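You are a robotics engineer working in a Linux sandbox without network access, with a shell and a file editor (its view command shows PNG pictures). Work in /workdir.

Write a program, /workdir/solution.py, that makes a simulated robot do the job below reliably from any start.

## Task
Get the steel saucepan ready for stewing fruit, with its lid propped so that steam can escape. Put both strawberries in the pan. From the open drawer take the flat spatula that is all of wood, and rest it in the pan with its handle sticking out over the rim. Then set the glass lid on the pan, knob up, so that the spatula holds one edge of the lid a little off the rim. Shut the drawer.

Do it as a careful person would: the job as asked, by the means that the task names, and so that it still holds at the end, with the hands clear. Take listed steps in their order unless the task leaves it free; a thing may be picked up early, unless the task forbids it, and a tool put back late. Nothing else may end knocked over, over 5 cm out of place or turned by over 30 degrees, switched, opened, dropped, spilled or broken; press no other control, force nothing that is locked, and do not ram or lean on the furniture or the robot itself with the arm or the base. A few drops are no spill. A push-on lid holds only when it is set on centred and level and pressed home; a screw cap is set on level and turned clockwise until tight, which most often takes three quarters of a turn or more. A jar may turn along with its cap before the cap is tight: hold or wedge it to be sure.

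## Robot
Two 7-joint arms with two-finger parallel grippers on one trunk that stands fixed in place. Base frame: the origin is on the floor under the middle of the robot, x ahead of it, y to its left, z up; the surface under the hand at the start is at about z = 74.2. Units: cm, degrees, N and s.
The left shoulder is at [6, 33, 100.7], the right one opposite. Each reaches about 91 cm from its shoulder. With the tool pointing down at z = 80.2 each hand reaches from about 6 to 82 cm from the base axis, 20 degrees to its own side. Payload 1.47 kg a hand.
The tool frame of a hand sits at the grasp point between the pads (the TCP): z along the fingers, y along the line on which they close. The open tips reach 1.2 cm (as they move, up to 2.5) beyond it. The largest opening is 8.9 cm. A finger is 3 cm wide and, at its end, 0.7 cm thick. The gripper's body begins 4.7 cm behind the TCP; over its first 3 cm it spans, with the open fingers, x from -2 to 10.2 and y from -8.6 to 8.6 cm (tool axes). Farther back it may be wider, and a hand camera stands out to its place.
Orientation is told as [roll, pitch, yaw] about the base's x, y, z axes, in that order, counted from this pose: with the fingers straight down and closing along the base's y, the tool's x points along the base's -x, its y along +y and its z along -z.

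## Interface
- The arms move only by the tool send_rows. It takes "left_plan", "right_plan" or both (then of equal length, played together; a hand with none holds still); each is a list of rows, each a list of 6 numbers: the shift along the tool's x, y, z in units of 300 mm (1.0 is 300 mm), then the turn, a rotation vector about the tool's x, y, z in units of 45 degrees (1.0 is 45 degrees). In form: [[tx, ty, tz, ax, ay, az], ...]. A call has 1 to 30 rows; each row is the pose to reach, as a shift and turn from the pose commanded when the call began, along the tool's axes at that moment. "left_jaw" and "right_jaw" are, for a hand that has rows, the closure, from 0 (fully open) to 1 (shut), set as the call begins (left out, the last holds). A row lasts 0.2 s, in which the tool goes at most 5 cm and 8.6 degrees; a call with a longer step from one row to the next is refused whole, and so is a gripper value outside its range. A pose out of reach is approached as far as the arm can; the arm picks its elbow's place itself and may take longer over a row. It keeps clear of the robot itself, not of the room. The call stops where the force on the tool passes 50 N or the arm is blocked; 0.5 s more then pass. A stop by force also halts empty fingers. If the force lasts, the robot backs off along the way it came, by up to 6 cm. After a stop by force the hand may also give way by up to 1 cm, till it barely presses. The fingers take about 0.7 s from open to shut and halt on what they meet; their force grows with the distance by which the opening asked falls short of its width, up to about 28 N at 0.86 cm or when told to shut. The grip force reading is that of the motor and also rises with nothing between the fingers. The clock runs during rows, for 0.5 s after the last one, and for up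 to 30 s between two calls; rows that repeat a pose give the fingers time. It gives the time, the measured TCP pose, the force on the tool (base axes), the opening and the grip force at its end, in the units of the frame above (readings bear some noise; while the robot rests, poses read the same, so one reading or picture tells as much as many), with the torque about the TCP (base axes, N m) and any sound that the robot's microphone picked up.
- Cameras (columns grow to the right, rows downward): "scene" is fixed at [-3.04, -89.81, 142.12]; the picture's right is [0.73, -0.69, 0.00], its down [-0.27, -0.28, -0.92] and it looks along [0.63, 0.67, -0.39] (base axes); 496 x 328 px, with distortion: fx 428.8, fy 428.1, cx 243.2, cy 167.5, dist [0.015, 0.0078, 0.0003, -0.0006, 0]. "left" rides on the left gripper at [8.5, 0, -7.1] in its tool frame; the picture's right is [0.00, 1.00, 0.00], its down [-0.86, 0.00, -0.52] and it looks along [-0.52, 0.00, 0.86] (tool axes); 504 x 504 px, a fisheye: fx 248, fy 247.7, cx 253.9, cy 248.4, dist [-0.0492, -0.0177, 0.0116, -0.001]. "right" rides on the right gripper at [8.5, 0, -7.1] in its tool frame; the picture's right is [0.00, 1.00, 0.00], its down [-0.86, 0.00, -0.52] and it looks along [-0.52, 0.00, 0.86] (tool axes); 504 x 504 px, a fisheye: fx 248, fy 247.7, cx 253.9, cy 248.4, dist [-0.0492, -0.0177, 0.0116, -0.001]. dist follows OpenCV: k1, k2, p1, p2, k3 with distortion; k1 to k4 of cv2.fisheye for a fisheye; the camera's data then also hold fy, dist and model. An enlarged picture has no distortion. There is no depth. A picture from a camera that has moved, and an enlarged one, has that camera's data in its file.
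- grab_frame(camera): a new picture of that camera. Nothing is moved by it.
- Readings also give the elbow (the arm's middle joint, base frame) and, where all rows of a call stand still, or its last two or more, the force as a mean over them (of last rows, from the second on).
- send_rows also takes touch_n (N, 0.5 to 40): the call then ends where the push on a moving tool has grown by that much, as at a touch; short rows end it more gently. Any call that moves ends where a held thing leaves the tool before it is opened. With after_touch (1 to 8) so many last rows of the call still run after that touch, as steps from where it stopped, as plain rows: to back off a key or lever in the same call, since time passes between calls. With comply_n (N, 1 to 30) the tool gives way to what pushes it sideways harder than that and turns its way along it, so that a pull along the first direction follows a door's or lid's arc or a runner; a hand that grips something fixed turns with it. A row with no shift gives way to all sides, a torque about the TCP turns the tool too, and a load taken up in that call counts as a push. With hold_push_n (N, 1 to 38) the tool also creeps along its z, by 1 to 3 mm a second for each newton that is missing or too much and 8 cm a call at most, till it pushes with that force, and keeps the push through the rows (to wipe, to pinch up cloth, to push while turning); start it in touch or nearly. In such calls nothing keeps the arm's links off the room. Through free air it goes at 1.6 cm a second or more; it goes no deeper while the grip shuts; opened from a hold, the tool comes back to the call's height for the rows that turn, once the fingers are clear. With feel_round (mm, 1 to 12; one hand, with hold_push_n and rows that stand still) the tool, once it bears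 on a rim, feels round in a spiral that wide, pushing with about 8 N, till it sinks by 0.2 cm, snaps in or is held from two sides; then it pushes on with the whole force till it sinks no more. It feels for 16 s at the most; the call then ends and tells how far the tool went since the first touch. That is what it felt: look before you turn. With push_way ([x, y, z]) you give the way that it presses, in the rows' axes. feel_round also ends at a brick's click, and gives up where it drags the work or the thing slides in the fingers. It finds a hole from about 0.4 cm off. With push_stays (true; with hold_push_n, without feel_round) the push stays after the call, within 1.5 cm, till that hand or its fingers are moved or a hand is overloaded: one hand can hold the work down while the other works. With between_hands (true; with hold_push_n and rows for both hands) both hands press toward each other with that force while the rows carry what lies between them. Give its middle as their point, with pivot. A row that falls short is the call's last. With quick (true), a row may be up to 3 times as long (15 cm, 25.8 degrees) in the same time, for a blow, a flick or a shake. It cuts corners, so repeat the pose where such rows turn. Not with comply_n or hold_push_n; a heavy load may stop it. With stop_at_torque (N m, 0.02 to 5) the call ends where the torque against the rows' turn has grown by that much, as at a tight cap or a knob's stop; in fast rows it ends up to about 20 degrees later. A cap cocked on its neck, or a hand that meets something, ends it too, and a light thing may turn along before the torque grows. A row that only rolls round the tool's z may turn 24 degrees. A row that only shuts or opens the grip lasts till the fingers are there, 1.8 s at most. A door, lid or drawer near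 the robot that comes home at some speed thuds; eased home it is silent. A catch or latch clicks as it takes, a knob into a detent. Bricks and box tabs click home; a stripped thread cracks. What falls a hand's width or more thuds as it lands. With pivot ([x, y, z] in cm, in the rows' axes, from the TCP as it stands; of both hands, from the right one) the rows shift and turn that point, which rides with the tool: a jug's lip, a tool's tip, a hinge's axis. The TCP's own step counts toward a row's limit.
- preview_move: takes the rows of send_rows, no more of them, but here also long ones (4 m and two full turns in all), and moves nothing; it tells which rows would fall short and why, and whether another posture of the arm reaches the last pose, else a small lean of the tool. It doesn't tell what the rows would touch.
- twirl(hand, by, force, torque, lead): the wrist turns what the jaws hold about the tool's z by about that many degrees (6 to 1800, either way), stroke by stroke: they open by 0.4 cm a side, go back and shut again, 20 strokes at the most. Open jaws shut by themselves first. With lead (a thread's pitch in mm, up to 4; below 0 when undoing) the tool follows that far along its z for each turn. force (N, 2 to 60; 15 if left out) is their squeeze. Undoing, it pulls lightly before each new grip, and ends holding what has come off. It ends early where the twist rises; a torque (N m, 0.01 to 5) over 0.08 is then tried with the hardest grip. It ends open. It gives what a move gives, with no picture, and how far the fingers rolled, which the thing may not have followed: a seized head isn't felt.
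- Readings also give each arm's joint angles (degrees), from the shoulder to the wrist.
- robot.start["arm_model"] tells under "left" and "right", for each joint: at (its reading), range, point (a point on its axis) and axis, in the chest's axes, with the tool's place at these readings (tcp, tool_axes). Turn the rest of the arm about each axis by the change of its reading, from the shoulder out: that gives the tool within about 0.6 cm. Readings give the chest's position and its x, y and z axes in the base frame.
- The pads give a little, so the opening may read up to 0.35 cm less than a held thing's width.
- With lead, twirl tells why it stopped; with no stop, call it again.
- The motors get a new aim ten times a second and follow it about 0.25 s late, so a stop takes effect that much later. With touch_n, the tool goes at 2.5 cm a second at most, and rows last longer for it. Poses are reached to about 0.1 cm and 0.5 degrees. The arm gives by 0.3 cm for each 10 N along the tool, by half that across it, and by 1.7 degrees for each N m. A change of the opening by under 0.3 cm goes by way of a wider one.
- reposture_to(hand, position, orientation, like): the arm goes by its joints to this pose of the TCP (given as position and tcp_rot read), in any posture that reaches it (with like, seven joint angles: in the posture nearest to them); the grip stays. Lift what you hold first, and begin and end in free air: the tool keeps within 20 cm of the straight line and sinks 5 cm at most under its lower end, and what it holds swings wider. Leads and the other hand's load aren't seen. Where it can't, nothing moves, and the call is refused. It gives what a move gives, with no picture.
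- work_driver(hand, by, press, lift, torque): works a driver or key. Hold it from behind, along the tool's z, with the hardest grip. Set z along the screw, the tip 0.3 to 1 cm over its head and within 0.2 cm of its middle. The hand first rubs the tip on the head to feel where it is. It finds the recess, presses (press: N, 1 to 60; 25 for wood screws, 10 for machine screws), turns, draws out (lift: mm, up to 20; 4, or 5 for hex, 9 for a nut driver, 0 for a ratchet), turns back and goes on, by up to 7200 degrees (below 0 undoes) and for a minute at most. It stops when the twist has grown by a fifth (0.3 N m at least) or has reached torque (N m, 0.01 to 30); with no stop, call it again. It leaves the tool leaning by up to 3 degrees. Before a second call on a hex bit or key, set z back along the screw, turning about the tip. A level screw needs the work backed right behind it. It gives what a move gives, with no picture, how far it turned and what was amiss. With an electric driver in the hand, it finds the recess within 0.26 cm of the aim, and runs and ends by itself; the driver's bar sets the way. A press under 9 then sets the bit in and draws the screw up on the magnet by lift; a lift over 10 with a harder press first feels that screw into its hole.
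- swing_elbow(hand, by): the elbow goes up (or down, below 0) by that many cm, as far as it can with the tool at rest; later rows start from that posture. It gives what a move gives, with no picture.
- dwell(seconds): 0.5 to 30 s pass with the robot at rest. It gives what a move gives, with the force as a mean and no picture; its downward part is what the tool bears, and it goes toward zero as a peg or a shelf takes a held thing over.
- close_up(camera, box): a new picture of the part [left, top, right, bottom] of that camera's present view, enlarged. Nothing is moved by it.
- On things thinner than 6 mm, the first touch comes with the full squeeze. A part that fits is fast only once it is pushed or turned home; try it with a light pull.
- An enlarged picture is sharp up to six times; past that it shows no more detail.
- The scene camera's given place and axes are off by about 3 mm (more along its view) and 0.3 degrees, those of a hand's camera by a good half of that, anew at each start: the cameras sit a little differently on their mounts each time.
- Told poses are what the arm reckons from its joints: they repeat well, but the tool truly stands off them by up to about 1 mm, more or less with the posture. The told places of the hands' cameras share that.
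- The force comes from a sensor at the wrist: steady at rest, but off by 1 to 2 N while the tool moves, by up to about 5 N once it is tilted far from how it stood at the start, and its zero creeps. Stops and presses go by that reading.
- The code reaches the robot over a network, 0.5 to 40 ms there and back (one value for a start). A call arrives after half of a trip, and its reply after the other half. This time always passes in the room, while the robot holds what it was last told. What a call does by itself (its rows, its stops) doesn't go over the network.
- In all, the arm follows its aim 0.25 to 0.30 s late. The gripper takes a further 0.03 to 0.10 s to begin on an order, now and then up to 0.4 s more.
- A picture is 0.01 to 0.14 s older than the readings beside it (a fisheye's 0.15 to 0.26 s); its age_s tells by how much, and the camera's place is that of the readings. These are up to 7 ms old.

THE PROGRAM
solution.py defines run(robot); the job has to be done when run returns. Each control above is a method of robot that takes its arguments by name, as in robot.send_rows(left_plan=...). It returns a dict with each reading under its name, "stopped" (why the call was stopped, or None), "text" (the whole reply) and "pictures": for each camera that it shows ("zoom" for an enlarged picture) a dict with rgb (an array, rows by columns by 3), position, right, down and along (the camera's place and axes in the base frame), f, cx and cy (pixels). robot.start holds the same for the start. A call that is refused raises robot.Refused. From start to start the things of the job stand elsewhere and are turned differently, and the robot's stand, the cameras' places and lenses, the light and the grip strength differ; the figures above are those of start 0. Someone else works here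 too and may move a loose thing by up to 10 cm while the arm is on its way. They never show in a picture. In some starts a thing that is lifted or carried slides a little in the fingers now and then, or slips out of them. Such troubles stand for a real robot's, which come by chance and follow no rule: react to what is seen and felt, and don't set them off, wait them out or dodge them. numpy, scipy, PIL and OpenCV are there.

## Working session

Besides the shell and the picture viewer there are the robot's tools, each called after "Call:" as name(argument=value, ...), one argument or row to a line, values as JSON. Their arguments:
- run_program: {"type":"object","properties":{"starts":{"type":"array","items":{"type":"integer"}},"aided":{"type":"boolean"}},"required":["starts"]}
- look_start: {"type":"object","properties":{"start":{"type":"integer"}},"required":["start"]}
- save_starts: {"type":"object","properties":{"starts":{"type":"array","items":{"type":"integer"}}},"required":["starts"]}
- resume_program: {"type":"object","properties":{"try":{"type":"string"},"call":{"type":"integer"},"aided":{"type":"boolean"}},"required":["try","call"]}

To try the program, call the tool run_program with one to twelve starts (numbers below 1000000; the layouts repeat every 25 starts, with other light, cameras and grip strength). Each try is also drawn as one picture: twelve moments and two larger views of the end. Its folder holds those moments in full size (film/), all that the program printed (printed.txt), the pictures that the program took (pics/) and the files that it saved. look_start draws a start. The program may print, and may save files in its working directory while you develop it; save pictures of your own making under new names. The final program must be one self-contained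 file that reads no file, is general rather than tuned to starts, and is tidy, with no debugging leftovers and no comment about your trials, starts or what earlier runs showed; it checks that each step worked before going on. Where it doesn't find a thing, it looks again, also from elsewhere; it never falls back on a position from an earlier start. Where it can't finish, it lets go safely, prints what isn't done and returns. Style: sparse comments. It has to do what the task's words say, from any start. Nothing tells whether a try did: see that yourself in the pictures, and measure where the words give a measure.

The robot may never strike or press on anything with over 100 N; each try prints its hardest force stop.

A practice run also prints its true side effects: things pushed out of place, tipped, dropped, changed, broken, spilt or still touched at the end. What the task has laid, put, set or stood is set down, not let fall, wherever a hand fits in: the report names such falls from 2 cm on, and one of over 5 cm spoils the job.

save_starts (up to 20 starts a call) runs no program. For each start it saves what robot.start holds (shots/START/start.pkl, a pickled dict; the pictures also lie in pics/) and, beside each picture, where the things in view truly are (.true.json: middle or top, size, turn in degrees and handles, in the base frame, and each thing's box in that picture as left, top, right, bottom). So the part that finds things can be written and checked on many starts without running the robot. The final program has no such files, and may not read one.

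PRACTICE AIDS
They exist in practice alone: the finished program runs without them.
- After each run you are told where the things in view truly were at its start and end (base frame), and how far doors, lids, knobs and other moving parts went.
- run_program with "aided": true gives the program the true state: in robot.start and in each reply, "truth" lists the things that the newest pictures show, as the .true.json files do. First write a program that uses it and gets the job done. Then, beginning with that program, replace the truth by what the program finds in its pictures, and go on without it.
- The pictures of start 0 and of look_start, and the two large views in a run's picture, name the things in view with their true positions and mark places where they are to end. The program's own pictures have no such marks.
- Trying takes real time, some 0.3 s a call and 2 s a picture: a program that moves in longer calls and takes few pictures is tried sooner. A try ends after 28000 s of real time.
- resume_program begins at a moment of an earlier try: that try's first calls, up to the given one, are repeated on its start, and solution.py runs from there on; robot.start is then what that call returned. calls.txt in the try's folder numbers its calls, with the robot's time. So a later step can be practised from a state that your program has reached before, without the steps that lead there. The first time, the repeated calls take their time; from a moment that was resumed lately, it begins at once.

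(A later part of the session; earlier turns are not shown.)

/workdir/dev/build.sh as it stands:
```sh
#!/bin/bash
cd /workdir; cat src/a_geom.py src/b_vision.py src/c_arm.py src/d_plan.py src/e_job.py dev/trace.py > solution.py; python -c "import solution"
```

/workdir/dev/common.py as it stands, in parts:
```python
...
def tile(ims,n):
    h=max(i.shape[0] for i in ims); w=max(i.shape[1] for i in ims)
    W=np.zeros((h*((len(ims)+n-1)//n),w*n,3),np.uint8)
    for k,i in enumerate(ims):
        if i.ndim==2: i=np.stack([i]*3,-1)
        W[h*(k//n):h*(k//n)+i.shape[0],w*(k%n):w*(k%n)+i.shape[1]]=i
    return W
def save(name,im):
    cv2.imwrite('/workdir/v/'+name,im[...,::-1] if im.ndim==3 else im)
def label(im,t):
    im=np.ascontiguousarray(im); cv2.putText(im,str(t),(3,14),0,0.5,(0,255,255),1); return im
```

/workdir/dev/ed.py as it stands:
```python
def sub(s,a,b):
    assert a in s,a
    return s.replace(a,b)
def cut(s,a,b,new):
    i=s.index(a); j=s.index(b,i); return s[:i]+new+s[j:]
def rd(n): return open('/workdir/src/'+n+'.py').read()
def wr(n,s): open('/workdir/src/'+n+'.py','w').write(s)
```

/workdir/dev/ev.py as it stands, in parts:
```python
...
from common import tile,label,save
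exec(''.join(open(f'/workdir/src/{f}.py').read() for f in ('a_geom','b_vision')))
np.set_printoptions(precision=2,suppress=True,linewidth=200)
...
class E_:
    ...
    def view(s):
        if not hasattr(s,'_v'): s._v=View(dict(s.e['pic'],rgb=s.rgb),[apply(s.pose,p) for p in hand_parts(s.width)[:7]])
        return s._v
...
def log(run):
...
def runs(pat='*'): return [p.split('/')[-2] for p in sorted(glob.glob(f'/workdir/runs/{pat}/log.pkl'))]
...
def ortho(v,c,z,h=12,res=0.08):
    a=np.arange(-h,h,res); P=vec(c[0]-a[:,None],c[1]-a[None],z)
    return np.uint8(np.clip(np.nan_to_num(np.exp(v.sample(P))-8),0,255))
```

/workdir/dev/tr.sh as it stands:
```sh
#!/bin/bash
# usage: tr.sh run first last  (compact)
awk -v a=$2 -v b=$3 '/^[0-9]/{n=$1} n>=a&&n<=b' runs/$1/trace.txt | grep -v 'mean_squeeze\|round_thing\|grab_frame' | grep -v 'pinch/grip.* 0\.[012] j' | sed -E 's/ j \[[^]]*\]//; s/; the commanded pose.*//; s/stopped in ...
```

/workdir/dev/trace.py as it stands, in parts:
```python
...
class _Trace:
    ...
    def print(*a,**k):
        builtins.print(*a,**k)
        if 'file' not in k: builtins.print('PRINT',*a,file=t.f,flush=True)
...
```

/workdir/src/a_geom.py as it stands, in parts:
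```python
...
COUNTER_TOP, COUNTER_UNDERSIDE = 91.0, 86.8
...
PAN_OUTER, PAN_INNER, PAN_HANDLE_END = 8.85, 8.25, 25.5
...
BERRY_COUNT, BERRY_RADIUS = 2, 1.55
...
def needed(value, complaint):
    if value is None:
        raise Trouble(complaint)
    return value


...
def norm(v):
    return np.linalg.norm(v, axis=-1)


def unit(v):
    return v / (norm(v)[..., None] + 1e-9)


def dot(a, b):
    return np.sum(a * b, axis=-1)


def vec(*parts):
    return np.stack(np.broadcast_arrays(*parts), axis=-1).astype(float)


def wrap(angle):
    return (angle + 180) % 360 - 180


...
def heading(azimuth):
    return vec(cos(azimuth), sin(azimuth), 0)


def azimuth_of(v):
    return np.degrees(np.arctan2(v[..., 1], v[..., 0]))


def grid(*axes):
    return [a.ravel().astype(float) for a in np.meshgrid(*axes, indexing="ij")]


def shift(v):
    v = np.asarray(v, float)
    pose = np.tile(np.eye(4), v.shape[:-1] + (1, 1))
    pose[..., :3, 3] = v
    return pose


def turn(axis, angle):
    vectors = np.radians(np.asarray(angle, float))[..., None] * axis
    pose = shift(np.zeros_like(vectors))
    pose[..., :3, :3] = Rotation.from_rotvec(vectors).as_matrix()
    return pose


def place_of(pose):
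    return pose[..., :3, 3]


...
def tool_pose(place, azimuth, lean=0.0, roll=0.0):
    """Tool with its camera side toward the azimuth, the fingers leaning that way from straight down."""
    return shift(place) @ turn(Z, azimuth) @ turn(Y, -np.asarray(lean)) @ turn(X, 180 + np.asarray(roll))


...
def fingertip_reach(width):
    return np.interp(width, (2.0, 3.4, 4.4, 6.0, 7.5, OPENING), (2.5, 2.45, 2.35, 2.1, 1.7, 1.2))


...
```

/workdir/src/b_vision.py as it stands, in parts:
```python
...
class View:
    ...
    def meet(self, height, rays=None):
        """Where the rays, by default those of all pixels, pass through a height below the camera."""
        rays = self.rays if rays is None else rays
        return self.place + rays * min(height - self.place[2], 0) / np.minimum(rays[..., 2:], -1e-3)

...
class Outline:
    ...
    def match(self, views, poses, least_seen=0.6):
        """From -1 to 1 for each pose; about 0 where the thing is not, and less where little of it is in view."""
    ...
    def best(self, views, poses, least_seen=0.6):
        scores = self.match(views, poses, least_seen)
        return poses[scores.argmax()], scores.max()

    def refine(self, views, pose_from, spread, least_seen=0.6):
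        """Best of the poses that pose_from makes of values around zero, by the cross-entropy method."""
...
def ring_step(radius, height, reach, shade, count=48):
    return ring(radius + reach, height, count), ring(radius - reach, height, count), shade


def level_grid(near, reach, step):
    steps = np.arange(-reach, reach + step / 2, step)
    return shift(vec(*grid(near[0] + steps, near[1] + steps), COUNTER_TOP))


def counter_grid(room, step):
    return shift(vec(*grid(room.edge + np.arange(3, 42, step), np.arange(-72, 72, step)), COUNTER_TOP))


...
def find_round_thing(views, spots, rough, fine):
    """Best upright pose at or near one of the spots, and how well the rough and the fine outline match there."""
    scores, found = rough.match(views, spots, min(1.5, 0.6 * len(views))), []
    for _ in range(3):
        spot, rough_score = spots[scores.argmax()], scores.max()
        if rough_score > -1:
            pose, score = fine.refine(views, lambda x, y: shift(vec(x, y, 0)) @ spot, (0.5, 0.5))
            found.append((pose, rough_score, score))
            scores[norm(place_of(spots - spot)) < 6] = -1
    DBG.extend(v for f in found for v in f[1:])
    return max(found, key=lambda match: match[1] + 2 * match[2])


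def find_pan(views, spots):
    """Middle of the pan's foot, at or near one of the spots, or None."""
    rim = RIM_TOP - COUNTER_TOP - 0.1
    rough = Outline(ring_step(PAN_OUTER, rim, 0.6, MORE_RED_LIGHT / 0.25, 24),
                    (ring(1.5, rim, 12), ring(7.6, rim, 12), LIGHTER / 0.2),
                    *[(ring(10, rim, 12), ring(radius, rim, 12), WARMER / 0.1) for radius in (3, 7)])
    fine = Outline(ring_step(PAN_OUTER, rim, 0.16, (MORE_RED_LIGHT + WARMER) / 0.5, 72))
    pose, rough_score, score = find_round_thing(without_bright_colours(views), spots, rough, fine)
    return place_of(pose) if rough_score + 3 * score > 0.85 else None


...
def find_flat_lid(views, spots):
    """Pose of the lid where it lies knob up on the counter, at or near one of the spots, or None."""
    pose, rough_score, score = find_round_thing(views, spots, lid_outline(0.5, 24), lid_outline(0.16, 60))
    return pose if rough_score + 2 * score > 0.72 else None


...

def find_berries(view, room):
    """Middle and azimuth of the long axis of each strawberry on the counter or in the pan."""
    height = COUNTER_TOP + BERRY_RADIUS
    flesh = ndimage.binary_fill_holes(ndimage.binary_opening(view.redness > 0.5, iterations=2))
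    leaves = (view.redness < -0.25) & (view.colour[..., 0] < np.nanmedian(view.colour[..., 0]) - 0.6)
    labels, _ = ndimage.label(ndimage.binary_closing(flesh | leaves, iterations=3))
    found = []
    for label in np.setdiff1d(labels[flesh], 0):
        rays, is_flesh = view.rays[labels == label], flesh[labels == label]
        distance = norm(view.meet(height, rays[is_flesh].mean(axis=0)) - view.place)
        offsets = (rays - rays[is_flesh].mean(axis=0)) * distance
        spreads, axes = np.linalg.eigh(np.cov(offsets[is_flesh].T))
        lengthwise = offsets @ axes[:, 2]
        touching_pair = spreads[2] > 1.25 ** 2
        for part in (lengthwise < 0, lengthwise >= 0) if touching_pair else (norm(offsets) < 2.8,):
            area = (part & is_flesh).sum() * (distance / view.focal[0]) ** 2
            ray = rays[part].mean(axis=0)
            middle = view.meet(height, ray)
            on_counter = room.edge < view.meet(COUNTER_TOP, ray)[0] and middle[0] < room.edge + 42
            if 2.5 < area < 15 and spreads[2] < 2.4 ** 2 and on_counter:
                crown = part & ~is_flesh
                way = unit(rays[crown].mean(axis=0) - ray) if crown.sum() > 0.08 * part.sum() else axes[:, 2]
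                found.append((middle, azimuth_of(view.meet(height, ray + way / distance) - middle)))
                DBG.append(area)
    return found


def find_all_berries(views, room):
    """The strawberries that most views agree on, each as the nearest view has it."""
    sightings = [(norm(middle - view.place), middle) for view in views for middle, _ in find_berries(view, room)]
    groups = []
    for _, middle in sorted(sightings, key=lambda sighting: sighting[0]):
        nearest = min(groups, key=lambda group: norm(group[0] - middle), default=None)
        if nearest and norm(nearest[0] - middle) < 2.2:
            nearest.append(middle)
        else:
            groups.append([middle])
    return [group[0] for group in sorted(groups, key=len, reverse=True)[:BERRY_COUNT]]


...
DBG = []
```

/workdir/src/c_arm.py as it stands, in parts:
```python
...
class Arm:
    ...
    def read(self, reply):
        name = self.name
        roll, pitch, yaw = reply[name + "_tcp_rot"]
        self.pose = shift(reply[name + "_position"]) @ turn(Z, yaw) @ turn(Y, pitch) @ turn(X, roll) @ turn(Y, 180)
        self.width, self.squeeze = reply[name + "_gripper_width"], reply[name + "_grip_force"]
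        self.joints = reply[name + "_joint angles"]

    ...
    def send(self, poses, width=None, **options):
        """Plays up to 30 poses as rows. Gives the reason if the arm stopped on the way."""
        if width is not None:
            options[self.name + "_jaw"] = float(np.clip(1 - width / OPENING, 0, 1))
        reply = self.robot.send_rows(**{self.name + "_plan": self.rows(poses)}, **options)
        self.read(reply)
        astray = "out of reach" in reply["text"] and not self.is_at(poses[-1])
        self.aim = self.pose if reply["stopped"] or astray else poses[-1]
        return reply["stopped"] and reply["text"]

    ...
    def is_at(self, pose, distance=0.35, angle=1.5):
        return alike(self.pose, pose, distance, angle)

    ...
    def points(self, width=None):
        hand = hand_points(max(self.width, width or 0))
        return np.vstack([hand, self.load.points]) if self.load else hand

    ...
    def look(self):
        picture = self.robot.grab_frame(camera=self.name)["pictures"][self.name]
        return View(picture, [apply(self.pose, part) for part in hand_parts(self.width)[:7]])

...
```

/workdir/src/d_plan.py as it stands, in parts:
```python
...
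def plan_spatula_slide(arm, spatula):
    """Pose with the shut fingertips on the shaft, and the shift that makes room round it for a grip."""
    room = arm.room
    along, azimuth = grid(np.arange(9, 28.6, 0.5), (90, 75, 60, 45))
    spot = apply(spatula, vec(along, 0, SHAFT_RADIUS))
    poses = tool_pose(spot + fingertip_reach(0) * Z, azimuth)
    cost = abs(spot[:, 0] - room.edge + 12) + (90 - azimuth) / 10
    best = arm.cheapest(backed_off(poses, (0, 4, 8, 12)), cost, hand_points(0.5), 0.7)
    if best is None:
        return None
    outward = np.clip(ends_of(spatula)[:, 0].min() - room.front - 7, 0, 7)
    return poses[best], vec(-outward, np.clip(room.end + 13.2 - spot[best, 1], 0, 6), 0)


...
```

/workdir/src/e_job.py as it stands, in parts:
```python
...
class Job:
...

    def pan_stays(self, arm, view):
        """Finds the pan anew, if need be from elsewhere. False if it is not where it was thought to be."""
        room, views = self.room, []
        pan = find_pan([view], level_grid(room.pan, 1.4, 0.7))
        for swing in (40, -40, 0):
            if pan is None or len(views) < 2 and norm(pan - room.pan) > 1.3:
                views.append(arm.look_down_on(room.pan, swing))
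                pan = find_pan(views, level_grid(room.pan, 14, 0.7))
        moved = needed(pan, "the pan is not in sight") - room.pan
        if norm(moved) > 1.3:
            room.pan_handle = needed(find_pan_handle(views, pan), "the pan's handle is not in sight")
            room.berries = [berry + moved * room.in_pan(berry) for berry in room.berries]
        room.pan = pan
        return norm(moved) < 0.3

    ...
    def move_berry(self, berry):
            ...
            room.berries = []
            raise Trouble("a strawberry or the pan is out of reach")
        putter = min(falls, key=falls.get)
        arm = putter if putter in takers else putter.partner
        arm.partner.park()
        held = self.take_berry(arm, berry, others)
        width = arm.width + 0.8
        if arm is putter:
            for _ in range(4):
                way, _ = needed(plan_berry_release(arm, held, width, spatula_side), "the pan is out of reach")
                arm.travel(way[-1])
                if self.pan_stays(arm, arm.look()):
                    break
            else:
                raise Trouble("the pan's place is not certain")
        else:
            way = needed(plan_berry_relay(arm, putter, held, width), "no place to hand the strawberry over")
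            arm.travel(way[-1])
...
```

```bash
cd /workdir; python - <<'E'
exec(open('/workdir/dev/ed.py').read())
s=rd('b_vision')
s=sub(s,"pose, score = fine.refine(views, lambda x, y: shift(vec(x, y, 0)) @ spot, (0.5, 0.5))","pose, score = fine.best(views, level_grid(place_of(spot), 1.2, 0.1))")
s=sub(s,"ring_step(PAN_OUTER, rim, 0.16, (MORE","ring_step(PAN_OUTER - 0.12, rim, 0.25, (MORE")
wr('b_vision',s)
s=rd('c_arm')
s=cut(s,"        self.read(reply)\n        astray","        return reply[\"stopped\"] and",
'''        jolted = reply["stopped"] and "touch_n" not in options
        self.read(self.robot.dwell(seconds=0.5) if jolted else reply)
        self.aim = poses[-1] if not reply["stopped"] and self.is_at(poses[-1], 0.4, 2.0) else self.pose
''')
wr('c_arm',s)
s=rd('d_plan')
s=sub(s,"along, azimuth = grid(np.arange(9, 28.6, 0.5), (90, 75, 60, 45))","along, azimuth, lean = grid(np.arange(9, 28.6, 0.5), (90, 75, 60, 45), (0, -6, -12))")
s=sub(s,"poses = tool_pose(spot + fingertip_reach(0) * Z, azimuth)","poses = tool_pose(spot, azimuth, lean) @ shift(-fingertip_reach(0) * Z)")
s=sub(s,"+ (90 - azimuth) / 10\n","+ (90 - azimuth) / 10 - lean / 2\n")
wr('d_plan',s)
s=rd('e_job')
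s=s.replace("pan_stays","relocate_pan")
s=sub(s,"if need be from elsewhere. False if it is not where it was thought to be.","if need be from elsewhere. Gives how far it is from where it was thought to be.")
s=sub(s,"return norm(moved) < 0.3","return norm(moved)")
s=sub(s,"""            for _ in range(4):
                way, _ = needed(plan_berry_release""","""            for tolerance in (0.3, 0.7, 1.0, 1.3):
                way, _ = needed(plan_berry_release""")
s=sub(s,"if self.relocate_pan(arm, arm.look()):","if self.relocate_pan(arm, arm.look()) < tolerance:")
wr('e_job',s)
E
cat > dev/t3.py <<'E'
exec(open('/workdir/dev/ev.py').read())
from multiprocessing import Pool
def f(run):
    cv2.setNumThreads(1)
    L=[e for e in log(run) if 'sweep' in e.who][:4]; e=L[0]; V=[x.view for x in L]
    DBG.clear(); p=find_pan(V,counter_grid(e.room,0.7)); a=np.array(DBG); 
    DBG.clear(); l=find_flat_lid(V,counter_grid(e.room,0.7)); b=np.array(DBG)
    return run,None if p is None else round(norm(p-e.room.pan),1),a[::2]+3*a[1::2],None if l is None else round(norm(l[:2,3]-e.T['saucepan lid']['centre'][:2]),1),b[::2]+2*b[1::2]
with Pool(2) as P:
    for r in P.map(f,runs('02[1-3]*')): print(*r)
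E
python dev/t3.py
```

```text
021_start1 0.4 [1.8  0.44 0.5 ] 0.1 [0.98 0.18 0.18]
021_start17 0.3 [1.5  0.34 0.56] 0.4 [0.87 0.21 0.18]
021_start2 0.2 [1.54 0.38 0.57] 0.4 [0.98 0.17 0.17]
022_start0 0.6 [1.33 0.44 0.44] 0.1 [0.92 0.21 0.18]
022_start10 0.1 [1.36 0.59 0.29] 0.5 [0.88 0.18 0.17]
022_start11 0.2 [1.19 0.41 0.5 ] 0.4 [0.94 0.22 0.19]
022_start12 0.2 [1.37 0.7  0.41] 0.4 [0.86 0.26 0.19]
022_start17 0.3 [1.45 0.58 0.32] 0.2 [0.92 0.19 0.2 ]
022_start3 0.3 [1.65 0.43 0.58] 0.2 [1.   0.19 0.19]
022_start4 0.1 [1.52 0.67 0.48] 0.3 [0.98 0.23 0.18]
022_start5 0.1 [1.44 0.6  0.4 ] 0.1 [0.97 0.19 0.2 ]
022_start6 0.2 [1.26 0.63 0.45] 0.3 [0.93 0.21 0.19]
022_start7 0.2 [1.59 0.39 0.45] 0.3 [0.98 0.18 0.19]
022_start8 0.4 [1.54 0.33 0.3 ] 0.3 [0.97 0.17 0.16]
022_start9 0.3 [1.47 0.73 0.46] 0.4 [0.93 0.21 0.2 ]
023_start10 0.2 [1.37 0.59 0.29] 0.3 [0.83 0.18 0.16]
023_start13 0.1 [1.13 0.43 0.68] 0.3 [1.02 0.23 0.21]
023_start14 0.4 [1.57 0.49 0.66] 0.5 [0.95 0.17 0.18]
023_start15 0.1 [1.61 0.45 0.49] 0.1 [0.98 0.18 0.18]
023_start16 0.6 [1.08 0.38 0.63] 0.5 [0.98 0.17 0.18]
023_start17 0.5 [1.51 0.57 0.34] 0.4 [0.92 0.18 0.17]
023_start18 0.1 [1.51 0.3  0.57] 0.4 [0.89 0.2  0.2 ]
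023_start19 0.2 [1.5  0.39 0.58] 0.3 [0.82 0.19 0.17]
023_start20 0.2 [1.5  0.38 0.5 ] 0.0 [0.89 0.18 0.18]
023_start21 0.2 [1.36 0.71 0.52] 0.2 [0.96 0.22 0.2 ]
023_start23 0.1 [1.48 0.62 0.65] 0.3 [0.86 0.2  0.21]
023_start9 0.4 [1.51 0.73 0.47] 0.5 [0.91 0.23 0.2 ]
```

```bash
cd /workdir; dev/build.sh
```

```text
(no output)
```

Call:
run_program(
  starts=[9,20],
  aided=true,
)

```text
start 9: the program ran to its end; ended at 419 s after 294 calls; force stops 0; side effects: none; picture: runs/024_start9/film.png
truly, at the start (base frame, cm): strawberry middle [65.6, 11.5, 92.6], turned -71.0 degrees; saucepan middle [82.0, -0.9, 95.9], turned 86.0 degrees; strawberry middle [72.0, 34.7, 92.3], turned -158.0 degrees; wooden spatula middle [59.0, -22.0, 74.8], turned 0.0 degrees; centre top drawer middle [55.7, 4.3, 76.5], slid to 30.0 (shut 0.0, open 46.0); saucepan lid middle [78.5, -35.3, 93.9], turned 151.0 degrees
truly, at the end (base frame, cm): saucepan middle [82.0, -0.9, 95.9], turned 86.0 degrees; strawberry middle [80.7, -9.6, 92.8], turned -107.0 degrees; wooden spatula middle [78.1, -13.3, 99.1], turned 50.0 degrees; centre top drawer middle [85.7, 4.3, 76.5], slid to -0.0 (shut 0.0, open 46.0); saucepan lid middle [81.7, -8.9, 103.3], turned 170.0 degrees
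truly, parts that move: centre top drawer slides from 0 (shut) to 460 (open) mm: 300 at the start, -0 to 300 on the way, -0 at the end; portable cooktop heat dial turns from 210 (shut) to 0 (open) degrees: 210 at the start, 210 to 210 on the way, 210 at the end; kitchen scale tare button slides from 0 (shut) to 2 (open) mm: -0 at the start, -0 to -0 on the way, -0 at the end; blender speed dial turns from 0 (shut) to 120 (open) degrees: 0 at the start, 0 to 0 on the way, 0 at the end; middle drawer slides from 0 (shut) to 460 (open) mm: 0 at the start, 0 to 0 on the way, 0 at the end; wide top drawer slides from 0 (shut) to 460 (open) mm: 0 at the start, 0 to 0 on the way, 0 at the end; toaster cancel button slides from 0 (shut) to 2 (open) mm: -0 at the start, -0 to -0 on the way, -0 at the end; toaster browning dial turns from 0 (shut) to 250 (open) degrees: 100 at the start, 100 to 100 on the way, 100 at the end
put_berries_in: the right hand lost what it held
put_berries_in: the right hand lost what it held
Done.

start 20: the program ran to its end; ended at 215 s after 149 calls; force stops 0; side effects: none; picture: runs/024_start20/film.png
truly, at the start (base frame, cm): strawberry middle [70.3, 23.8, 92.6], turned -21.0 degrees; saucepan middle [63.0, -12.8, 95.9], turned -90.0 degrees; strawberry middle [60.5, 41.0, 92.3], turned 110.0 degrees; wooden spatula middle [44.0, -22.0, 74.8], turned 0.0 degrees; centre top drawer middle [40.7, 4.3, 76.5], slid to 30.0 (shut 0.0, open 46.0); saucepan lid middle [59.0, -45.9, 93.9], turned -125.0 degrees
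truly, at the end (base frame, cm): strawberry middle [64.5, -6.8, 92.9], turned -58.0 degrees; saucepan middle [63.0, -12.8, 95.9], turned -90.0 degrees; strawberry middle [62.2, -4.0, 92.8], turned 127.0 degrees; wooden spatula middle [58.6, -7.1, 99.0], turned 30.0 degrees; centre top drawer middle [70.7, 4.3, 76.5], slid to -0.0 (shut 0.0, open 46.0); saucepan lid middle [63.1, -4.1, 103.4], turned -87.0 degrees
truly, parts that move: centre top drawer slides from 0 (shut) to 460 (open) mm: 300 at the start, -0 to 300 on the way, -0 at the end; kitchen scale tare button slides from 0 (shut) to 2 (open) mm: -0 at the start, -0 to -0 on the way, -0 at the end; blender speed dial turns from 0 (shut) to 120 (open) degrees: 0 at the start, 0 to 0 on the way, 0 at the end; portable cooktop heat dial turns from 210 (shut) to 0 (open) degrees: 210 at the start, 210 to 210 on the way, 210 at the end; toaster browning dial turns from 0 (shut) to 250 (open) degrees: 100 at the start, 100 to 100 on the way, 100 at the end; wide top drawer slides from 0 (shut) to 460 (open) mm: 0 at the start, 0 to 0 on the way, 0 at the end
Done.
```

```bash
cd /workdir; for f in runs/02[1-4]*/trace.txt; do r=$(basename $(dirname $f)); for n in $(awk '/^[0-9]/{n=$1} /PRINT put_berries_in.*lost/{print n}' $f); do echo == $r; dev/tr.sh $r $((n-9)) $n 150 | grep -v 'SEE\|PRINT' | tail -6; done; done; grep -ac 'take_berry/back_off/move ' runs/02[1-4]*/trace.txt | awk -F: '{s+=$2} END{print s}'
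```

```text
== 021_start2
78 t105 back_off/move l [69.5,62.1,98.0] 0,15,166 w 3.74 5.0
  TRUE sb3.2 [69.7,62.5,96.2] -70.0 21
80 t112 move_berry/T l [59.1,10.7,105.6] 0,19,128 w 3.48 0.0 STOP25 left-tool
  TRUE sb3.4 [58.0,13.6,92.6] 155.0 52
  TRUE sb3.2 [64.0,11.5,92.6] -97.0 137
  TRUE sb3.4 [58.0,13.7,92.6] 153.0 54
== 023_start23
72 t102 pinch/grip l [81.1,48.6,93.9] 0,25,169 w 3.69 0.7
75 t105 pinch/grip l [81.1,48.6,93.9] 0,25,169 w 3.51 4.4
78 t108 back_off/move l [80.6,48.7,94.9] 0,25,169 w 3.39 0.2 STOP3 left-tool
  TRUE sb3.2 [80.0,49.4,92.3] -50.0 21
== 023_start23
148 t204 pinch/grip r [71.7,25.8,93.6] 0,55,-152 F [-2.1,-2.1,-0.7] w 3.81 4.1
151 t208 back_off/move r [69.1,24.6,96.5] 0,55,-152 F [-1.6,-2.0,-1.2] w 3.81 4.3
  TRUE sb3.2 [69.5,25.1,95.1] -41.0 21
153 t211 move_berry/T r [69.5,23.1,108.3] 0,54,-151 F [1.5,-4.6,0.5] w 3.57 0.1 heard: thud STOP7 left-tool
  TRUE sb3.2 [76.8,30.0,92.2] -171.0 129
  TRUE sb3.2 [76.9,30.3,92.1] -179.0 141
== 024_start9
100 t147 pinch/grip r [72.2,5.9,94.1] -0,29,172 w 3.79 0.5
103 t150 pinch/grip r [72.2,5.9,94.2] -0,29,172 w 3.64 3.6
106 t153 back_off/move r [71.3,5.9,95.8] 0,29,172 w 3.48 0.1 STOP3 left-tool
  TRUE sb3.2 [72.3,6.5,92.3] -131.0 21
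107 t154 back_off/move r [71.3,6.0,96.2] -0,29,172 w 3.48 0.1
== 024_start9
142 t206 pinch/grip r [71.8,6.1,94.2] -0,30,173 w 3.64 0.6
145 t208 pinch/grip r [71.8,6.1,94.2] -0,30,173 w 3.52 3.8
148 t212 back_off/move r [71.0,6.2,95.7] 0,30,173 w 3.31 0.2 STOP3 left-tool
  TRUE sb3.2 [72.4,6.1,92.3] -128.0 20
149 t213 back_off/move r [71.0,6.3,95.8] -0,30,173 w 3.31 0.0
73
```

View /workdir/runs/024_start9/film.png

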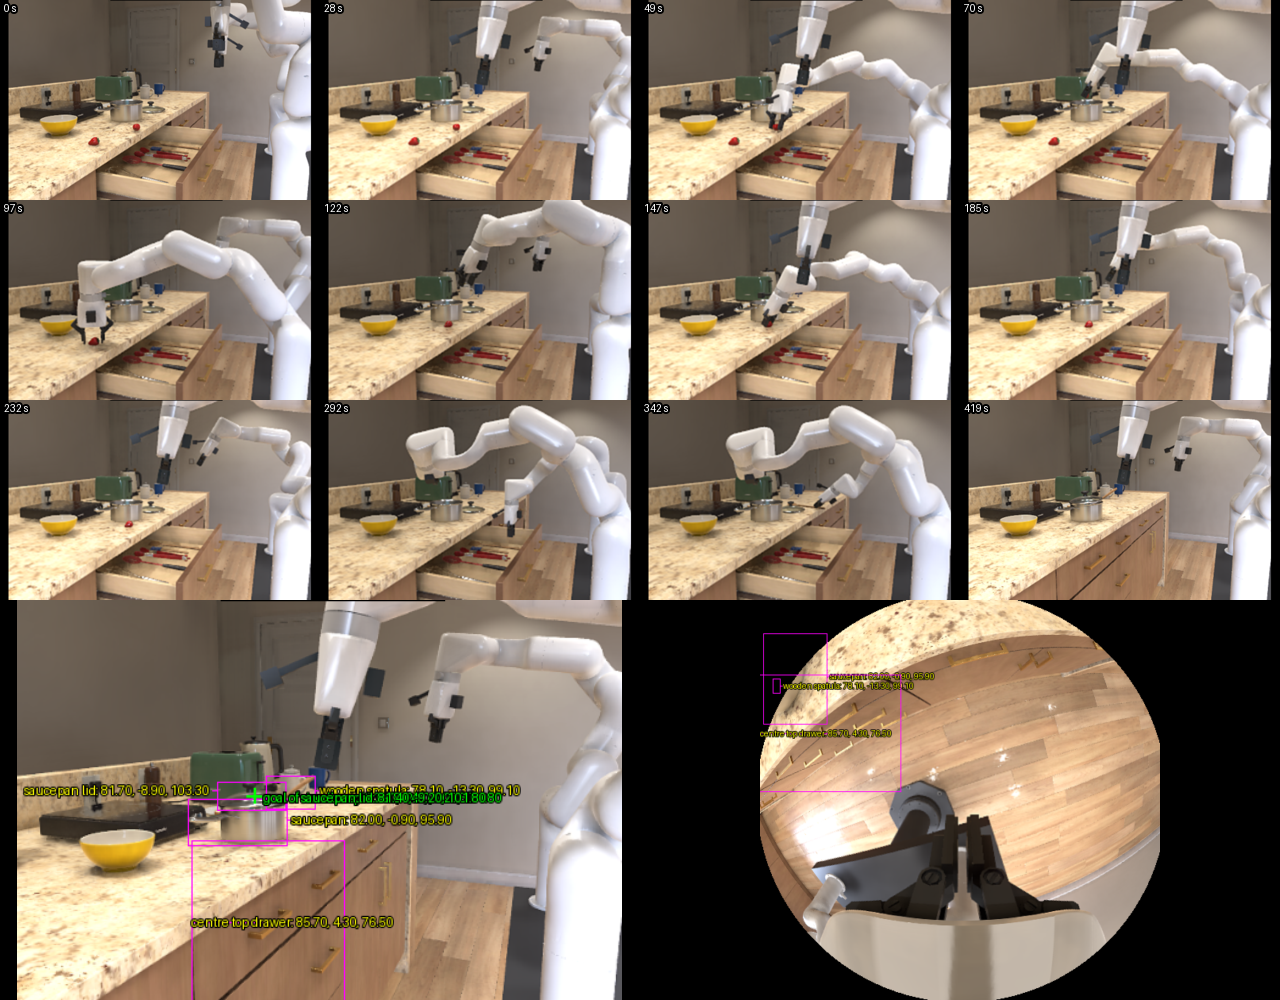

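```bash
cd /workdir; cat > dev/t4.py <<'E'
import re,glob,numpy as np
R=[]
for f in sorted(glob.glob('/workdir/runs/02[1-9]*/trace.txt')+glob.glob('/workdir/runs/0[3-9]*/trace.txt')):
    L=open(f).read().split('\n'); B={}; prev=None
    for i,l in enumerate(L):
        m=re.match(r'\s+TRUE strawberry(\S+) \[(.*)\] (\S+) (\S+)',l)
        if m: B[m[1]]=(np.array(eval(m[2])),float(m[3]),float(m[4]))
        m=re.match(r'\d+ t\d+ (\S+) [lr] \[(.*?)\] \[(.*?)\] F \[.*?\] w (\S+) (\S+)',l)
        if m and 'pinch/grip' in m[1]: prev=m
        elif m and 'take_berry/back_off/move' in m[1] and prev:
            p=np.array(eval(prev[2])); r=eval(prev[3]); k=min(B,key=lambda k:np.linalg.norm(B[k][0]-p))
            ang=(B[k][1]-r[2]-180+180)%360-180
            nxt=[x for x in L[i:i+14] if re.match(r'\d+ t\d+ \S+/move ',x)][:2]
            sq=[re.search(r' w (\S+) (\S+)',x)[2] for x in nxt]
            R.append((k,min(abs(ang),180-abs(ang)),int(ang),int(r[1]),prev[4],prev[5],*sq)); prev=None
for k in sorted({r[0] for r in R}):
    print(k); print('; '.join('%d(%d) L%d w%s %s'%(r[1],r[2],r[3],r[4],'>'.join(r[5:])) for r in sorted(R) if r[0]==k))
E
python dev/t4.py
cat > dev/t3.py <<'E'
exec(open('/workdir/dev/ev.py').read())
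ims=[]
for run in runs('023*')+runs('024*'):
    n=0
    for e in log(run):
        if 'take_berry' in e.who:
            v=e.view; bs=[t for k,t in e.T.items() if k.startswith('straw')]
            t=min(bs,key=lambda t:norm(np.array(t['centre'])-place_of(e.pose))); c=np.array(t['centre'])
            if e.pose[2,3]<96 or n>3: continue
            n+=1
            im=ortho(v,c,c[2],3.5,0.05); a=heading(t['yaw'])
            cv2.line(im,(70,70),(int(70-a[1]*65),int(70-a[0]*65)),(0,255,0),1)
            f=min(find_berries(v,e.room),key=lambda b:norm(b[0]-c),default=None)
            if f: 
                a=heading(f[1]); o=(c-f[0])/0.05+70; cv2.line(im,(int(o[1]),int(o[0])),(int(o[1]-a[1]*65),int(o[0]-a[0]*65)),(0,0,255),1)
            ims.append(label(im,run[9:]+' %d %.1f'%(v.place[2],t['size'][1])))
save('a.png',tile(ims[:55],11))
E
python dev/t3.py
```

```text
3.2
2(-2) L10 w3.16 6.2>5.8>5.4; 3(-3) L0 w3.16 5.6>5.7>6.1; 3(-176) L15 w3.24 4.3>4.5>4.5; 3(-3) L35 w3.19 3.8>3.8>4.0; 4(-4) L9 w3.18 4.7>5.3>4.7; 6(-173) L39 w3.12 5.0>5.2>5.3; 7(-172) L40 w3.12 5.0>5.1>5.0; 7(7) L10 w3.17 5.2>4.7>4.8; 9(9) L10 w3.17 4.7>5.1>4.8; 13(-13) L15 w3.16 6.1>5.8>6.6; 15(-15) L29 w3.2 5.2>4.6>4.3; 16(16) L10 w3.08 4.3>3.7>4.6; 18(161) L0 w3.08 5.7>5.6>5.4; 18(161) L4 w3.2 5.8>4.7>5.2; 19(-19) L9 w3.25 3.4>3.4>4.0; 20(-20) L15 w3.19 4.7>4.4>4.4; 21(-21) L15 w3.2 5.8>5.6>5.6; 23(23) L15 w3.17 3.3>3.5>3.6; 25(-25) L20 w3.16 4.4>5.0>4.4; 27(153) L25 w3.15 3.5>4.0>3.7; 27(-27) L14 w3.17 5.3>4.6>5.1; 29(-150) L10 w3.13 7.9>7.5>7.3; 29(-150) L10 w3.16 5.4>5.6>5.2; 37(-37) L25 w3.36 3.8>4.0>2.9; 46(-46) L25 w3.51 4.4>0.2>0.0; 50(50) L29 w3.4 3.7>3.5>4.1; 55(-55) L15 w3.74 4.8>5.0>0.0; 55(-124) L30 w3.52 3.8>0.2>0.0; 55(55) L30 w3.64 4.3>3.7>3.6; 58(-121) L30 w3.52 5.2>5.3>5.5; 59(-120) L29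 w3.52 4.4>4.3>4.2; 62(-62) L24 w3.8 3.5>4.1>4.0; 66(-113) L29 w3.64 3.6>0.1>0.1; 68(-68) L55 w3.81 4.1>4.3>0.1; 70(-109) L9 w3.75 6.2>5.9>5.9; 71(-108) L30 w3.72 3.8>3.8>4.0; 75(-105) L9 w3.76 3.6>4.6>4.4; 75(104) L10 w3.84 5.5>5.5>5.7; 79(-100) L10 w3.84 3.7>4.1>4.0; 80(-99) L9 w3.84 4.0>3.9>3.7
3.4
2(2) L4 w3.2 4.0>4.8>4.6; 2(2) L9 w3.2 5.4>5.2>5.0; 3(-3) L15 w3.11 5.3>5.1>5.8; 4(4) L10 w3.2 5.9>6.0>5.7; 4(4) L10 w3.2 4.2>4.5>4.5; 5(-5) L15 w3.15 4.7>4.8>4.2; 7(-172) L20 w3.24 4.1>3.9>3.8; 7(-7) L10 w3.09 6.4>5.8>5.8; 8(171) L9 w3.11 4.2>4.3>4.5; 9(-171) L9 w3.19 3.8>3.9>4.3; 9(-9) L9 w3.08 6.4>6.2>6.4; 9(-170) L10 w3.2 4.0>4.4>4.6; 9(9) L10 w3.18 3.7>3.9>4.2; 10(-169) L10 w3.2 5.0>4.3>4.5; 11(-11) L19 w3.11 5.0>5.2>5.1; 12(-12) L10 w3.13 5.1>5.2>4.8; 12(-167) L29 w3.16 4.3>4.2>4.5; 13(166) L10 w3.16 4.7>4.3>4.3; 13(-166) L10 w3.15 5.0>4.8>4.8; 13(13) L10 w3.17 5.8>5.7>5.2; 15(-165) L10 w3.15 4.1>4.3>5.1; 15(164) L20 w3.13 6.5>5.4>6.0; 18(-161) L10 w3.11 4.4>3.9>4.5; 19(-19) L19 w3.2 5.8>5.8>5.7; 21(158) L10 w3.24 3.9>4.9>4.2; 21(158) L49 w3.28 3.9>4.3>4.2; 22(-157) L25 w3.08 5.4>5.6>5.7; 22(-157) L25 w3.08 3.6>4.6>4.4; 22(-157) L10 w3.26 3.9>3.9>3.2; 23(-156) L25 w3.12 3.9>3.7>3.7; 32(32) L14 w3.33 4.2>4.8>4.7
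```

View /workdir/v/a.png

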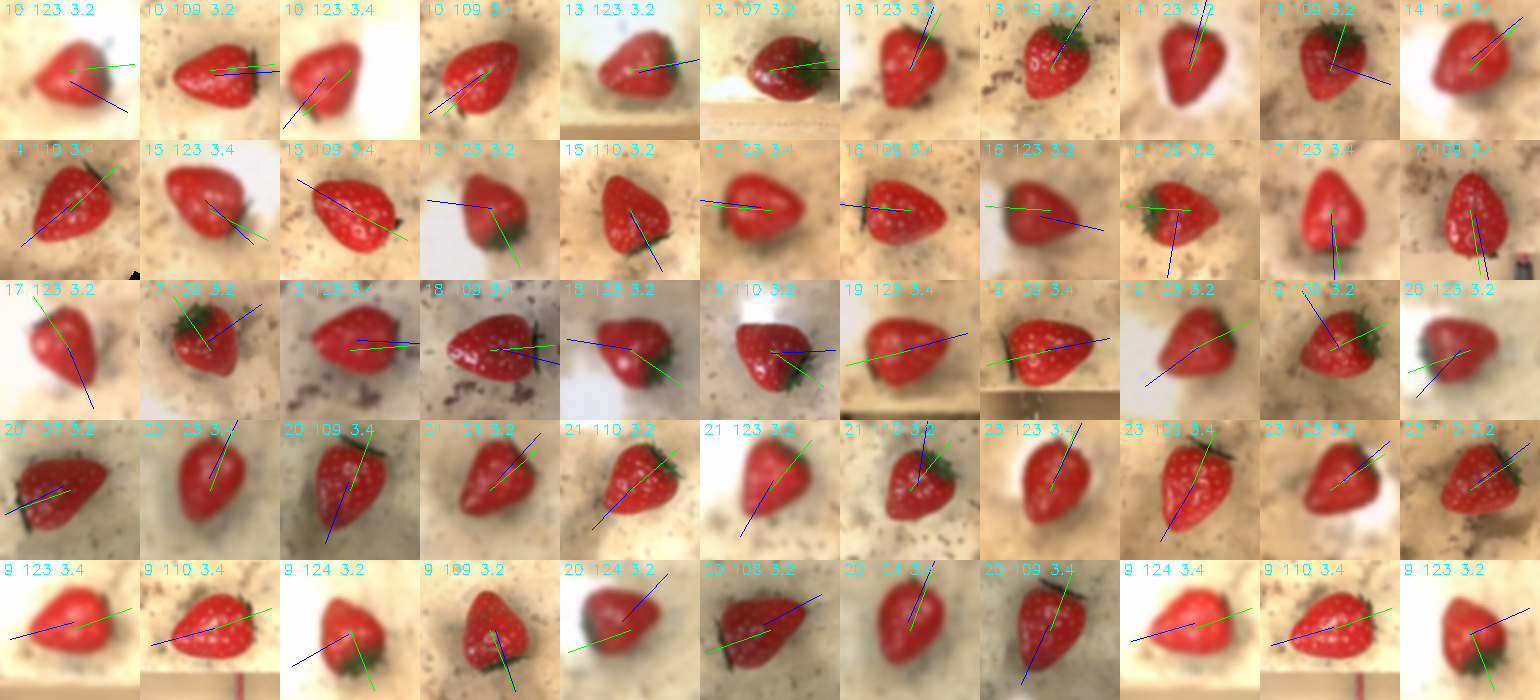

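```bash
cd /workdir; cat > dev/t3.py <<'E'
exec(open('/workdir/dev/ev.py').read())
from multiprocessing import Pool
def fb(view,room,dark,near):
    height = COUNTER_TOP + BERRY_RADIUS
    flesh = ndimage.binary_fill_holes(ndimage.binary_opening(view.redness > 0.5, iterations=2))
    leaves = (view.colour[..., 0] < np.nanmedian(view.colour[..., 0]) - dark + np.clip(-2*view.redness-0.2,0,0.4))
    leaves = ndimage.binary_opening(flesh|leaves, iterations=1)
    labels, _ = ndimage.label(ndimage.binary_closing(flesh | leaves, iterations=2))
    out=[]
    for label in np.setdiff1d(labels[flesh], 0):
        rays, is_flesh = view.rays[labels == label], flesh[labels == label]
        distance = norm(view.meet(height, rays[is_flesh].mean(axis=0)) - view.place)
        offsets = (rays - rays[is_flesh].mean(axis=0)) * distance
        part=norm(offsets)<2.6
        ray=rays[part].mean(axis=0); middle=view.meet(height,ray)
        if not norm(middle-near)<2: continue
        o=(rays[part]-ray)*distance; fl=is_flesh[part]
        sp,ax=np.linalg.eigh(np.cov(o.T)); a=ax[:,2]
        b=unit((o[fl]*norm(o[fl])[:,None]**12).sum(axis=0))
        c=unit(a*np.sign(dot(a,b))+b)
        d=unit((o[fl]*norm(o[fl])[:,None]**6).sum(axis=0))
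        return [azimuth_of(view.meet(height, ray + way / distance) - middle) for way in (a,b,c,d)],middle
def f(run):
    cv2.setNumThreads(1); R=[]
    for e in log(run):
        if 'take_berry' in e.who and e.pose[2,3]>96:
            v=e.view; bs=[t for k,t in e.T.items() if k.startswith('straw')]
            t=min(bs,key=lambda t:norm((np.array(t['centre'])-v.place-(8*heading(azimuth_of(e.pose[:3,0])) if e.pose[2,3]>108 else 0))[:2])); c=np.array(t['centre'])
            old=min(find_berries(v,e.room),key=lambda b:norm(b[0]-c),default=None)
            if old is None or norm(old[0]-c)>2 or len(R)>10: continue
            row=[old[1]]; pe=[norm((old[0]-c)[:2])]
            for dark in (0.8,1.0,1.2):
                r=fb(v,e.room,dark,c); row+=r[0]; pe.append(norm((r[1]-c)[:2]))
            R.append([e.pose[2,3]>108]+list(abs(wrap(2*(np.array(row)-t['yaw']))/2))+pe)
    return R
with Pool(2) as P: R=np.array(sum(P.map(f,runs('02[1-4]*')),[]))
np.set_printoptions(precision=1)
for k in (1,0):
    a=R[R[:,0]==k][:,1:]; print(len(a)); print(a.mean(0)); print(np.percentile(a,90,axis=0)); print(a.max(0))
E
python dev/t3.py 2>&1 | tail -12
```

```text
72
[20.8  7.4  5.6  5.6  5.8 13.7  8.5  9.6  8.1 22.1 10.6 14.9 10.   0.4  0.5  0.4  0.4]
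[81.  15.2 10.6  8.7  9.5 27.  20.2 29.6 20.2 79.1 29.  49.3 25.3  0.6  0.6  0.6  0.6]
[89.1 33.1 38.5 33.3 28.3 89.1 72.  75.3 69.3 89.1 65.8 73.8 55.7  1.3  1.3  1.3  1.3]
71
[15.2  4.   3.3  3.2  4.5  4.5  3.5  3.5  4.6  5.7  4.6  4.2  6.2  0.4  0.5  0.4  0.4]
[82.   7.8  7.   6.9  7.5  7.6  8.   7.9  8.7 11.  11.7  8.4 15.1  0.5  0.7  0.7  0.6]
[89.9 43.4 17.2 27.5 37.6 51.6 17.2 31.8 29.9 63.3 33.2 36.9 32.4  1.1  1.4  1.3  1.2]
```

```bash
cd /workdir; python - <<'E'
exec(open('/workdir/dev/ed.py').read())
s=rd('b_vision')
s=cut(s,"def find_berries(","def find_all_berries",'''def find_berries(view, room):
    """Middle of each strawberry on the counter or in the pan, and the azimuth in which its tip points."""
    height = COUNTER_TOP + BERRY_RADIUS
    red = ndimage.binary_fill_holes(ndimage.binary_opening(view.redness > 0.5, iterations=2))
    darkness = np.nanmedian(view.colour[..., 0]) - view.colour[..., 0] + np.clip(-2 * view.redness - 0.2, 0, 0.4)
    leaves = view.rays[ndimage.binary_closing(ndimage.binary_opening(red | (darkness > 0.8)), iterations=2) & ~red]
    labels, count = ndimage.label(ndimage.binary_closing(red, iterations=3))
    found = []
    for label in range(1, count + 1):
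        rays = view.rays[labels == label]
        distance = norm(view.meet(height, rays.mean(axis=0)) - view.place)
        spreads, axes = np.linalg.eigh(np.cov(rays.T * distance))
        lengthwise = (rays - rays.mean(axis=0)) @ axes[:, 2]
        touching_pair = spreads[2] > 1.25 ** 2
        for flesh in (rays[lengthwise < 0], rays[lengthwise >= 0]) if touching_pair else (rays,):
            area = len(flesh) * (distance / view.focal[0]) ** 2
            if not 2.5 < area < 15 or spreads[2] > 2.4 ** 2:
                continue
            ray = np.vstack([flesh, leaves[norm(leaves - flesh.mean(axis=0)) * distance < 2.2]]).mean(axis=0)
            middle = view.meet(height, ray)
            tip = unit((norm(flesh - ray) * distance) ** 12 @ (flesh - ray))
            if room.edge < view.meet(COUNTER_TOP, ray)[0] and middle[0] < room.edge + 42:
                found.append((middle, azimuth_of(view.meet(height, ray + tip / distance) - middle)))
                DBG.append(area)
    return found


''')
wr('b_vision',s)
E
cat > dev/t3.py <<'E'
exec(open('/workdir/dev/ev.py').read())
from multiprocessing import Pool
def f(run):
    cv2.setNumThreads(1); R=[]; bad=[]
    for e in log(run):
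        if ('berr' in e.who or 'sweep' in e.who) and len(R)<40:
            v=e.view; bs=[t for k,t in e.T.items() if k.startswith('straw')]
            k=0 if 'sweep' in e.who else (1 if e.pose[2,3]>108 else 2 if e.pose[2,3]>96 else 3) if 'take_berry' in e.who else 4 if 'look_down' in e.who else -1
            if k<0: continue
            F=find_berries(v,e.room)
            if k in(1,2,3) and F: F=[min(F,key=lambda b:norm((b[0]-v.place-(8*heading(azimuth_of(e.pose[:3,0])) if k==1 else 0))[:2]))]
            if k and not F: bad.append((run,e.n,'none'))
            for m,a in F:
                t=min(bs,key=lambda t:norm(m-t['centre'])); d=norm((m-t['centre'])[:2])
                if d>1.6: bad.append((run,e.n,k,round(d,1)))
                else: R.append((k,d,abs(wrap(2*(a-t['yaw']))/2)))
    return R,bad
with Pool(2) as P: O=P.map(f,runs('02[1-4]*'))
R=np.array(sum([o[0] for o in O],[])); print(sum([o[1] for o in O],[]))
for k in range(5):
    a=R[R[:,0]==k][:,1:]; print(k,len(a),a.mean(0),np.percentile(a,90,axis=0),a.max(0))
E
python dev/t3.py 2>&1 | tail -12
```

```text
The above exception was the direct cause of the following exception:

Traceback (most recent call last):
  File "/workdir/dev/t3.py", line 18, in <module>
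    with Pool(2) as P: O=P.map(f,runs('02[1-4]*'))
                         ~~~~~^^^^^^^^^^^^^^^^^^^^
numpy.linalg.LinAlgError: Eigenvalues did not converge
```

```bash
cd /workdir; python - <<'E'
exec(open('/workdir/dev/ed.py').read())
s=rd('b_vision')
s=sub(s,"    labels, count = ndimage.label(ndimage.binary_closing(red, iterations=3))","    labels, _ = ndimage.label(ndimage.binary_closing(red, iterations=3))")
s=sub(s,"    for label in range(1, count + 1):\n","    for label in np.flatnonzero(np.bincount(labels[labels > 0]) > 12):\n")
wr('b_vision',s)
E
python dev/t3.py 2>&1 | tail -12
```

```text
[('021_start17', 57, 4, np.float64(1.8)), ('021_start17', 239, 0, np.float64(1.7)), ('021_start2', 93, 0, np.float64(2.2)), ('022_start4', 13, 0, np.float64(1.9)), ('023_start13', 144, 4, np.float64(2.9)), ('023_start14', 13, 0, np.float64(1.9)), ('023_start16', 13, 0, np.float64(1.9)), ('023_start16', 13, 0, np.float64(1.8)), ('023_start16', 15, 0, np.float64(1.7)), ('023_start17', 55, 4, np.float64(1.8)), ('023_start18', 105, 0, np.float64(1.8)), ('023_start19', 13, 0, np.float64(1.7)), ('023_start23', 13, 0, np.float64(1.7)), ('023_start23', 87, 0, np.float64(1.6)), ('024_start9', 116, 0, np.float64(1.9))]
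0 198 [ 0.61 16.29] [ 1.01 40.06] [ 1.47 86.89]
1 73 [0.47 6.54] [ 0.63 11.61] [ 1.32 62.47]
2 72 [0.47 3.23] [0.73 7.7 ] [ 1.36 16.69]
3 72 [ 0.63 18.73] [ 1.08 45.53] [ 1.45 87.46]
4 137 [ 0.53 11.58] [ 0.83 31.11] [ 1.53 86.91]
```

```bash
cd /workdir; cat > dev/t3.py <<'E'
exec(open('/workdir/dev/ev.py').read())
from multiprocessing import Pool
def f(run):
    cv2.setNumThreads(1); R=[]; last=None
    for e in log(run):
        if 'take_berry' in e.who and len(R)<8:
            v=e.view; k=1 if e.pose[2,3]>108 else 2 if e.pose[2,3]>96 else 3
            m=min(find_berries(v,e.room),key=lambda b:norm((b[0]-v.place-(8*heading(azimuth_of(e.pose[:3,0])) if k==1 else 0))[:2]))[0]
            if k>1: R.append((k,norm(m-last),*((m-last)@turn(Z,azimuth_of(e.pose[:3,0]))[:3,:2])))
            last=m
    return R
with Pool(2) as P: R=np.array(sum(P.map(f,runs('02[1-4]*')),[]))
for k in (2,3):
    a=R[R[:,0]==k][:,1:]; print(k,len(a),a.mean(0),a.std(0),np.sort(a[:,0])[-8:])
e=[e for e in log('023_start13') if e.n==144][0]; im=e.rgb; print(find_berries(e.view,e.room),[t['centre'] for k,t in e.T.items() if 'straw' in k])
save('a.png',im[60:330,120:390])
E
python dev/t3.py 2>&1 | tail -12
```

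```text
2 69 [ 0.33  0.04 -0.01] [0.2  0.32 0.2 ] [0.63 0.65 0.7  0.73 0.76 0.81 0.82 0.88]
3 69 [ 0.48  0.38 -0.04] [1.36 1.29 0.52] [ 0.51  0.52  0.52  0.57  0.6   0.64  0.81 11.6 ]
[(array([90.92, -8.87, 92.55]), np.float64(-97.867759924126)), (array([ 88.43, -10.34,  92.55]), np.float64(-39.519823790356895)), (array([67.31, -0.18, 92.55]), np.float64(-39.692719710139706))] [[67.5, -0.2, 92.6], [88.3, -10.1, 92.8]]
```

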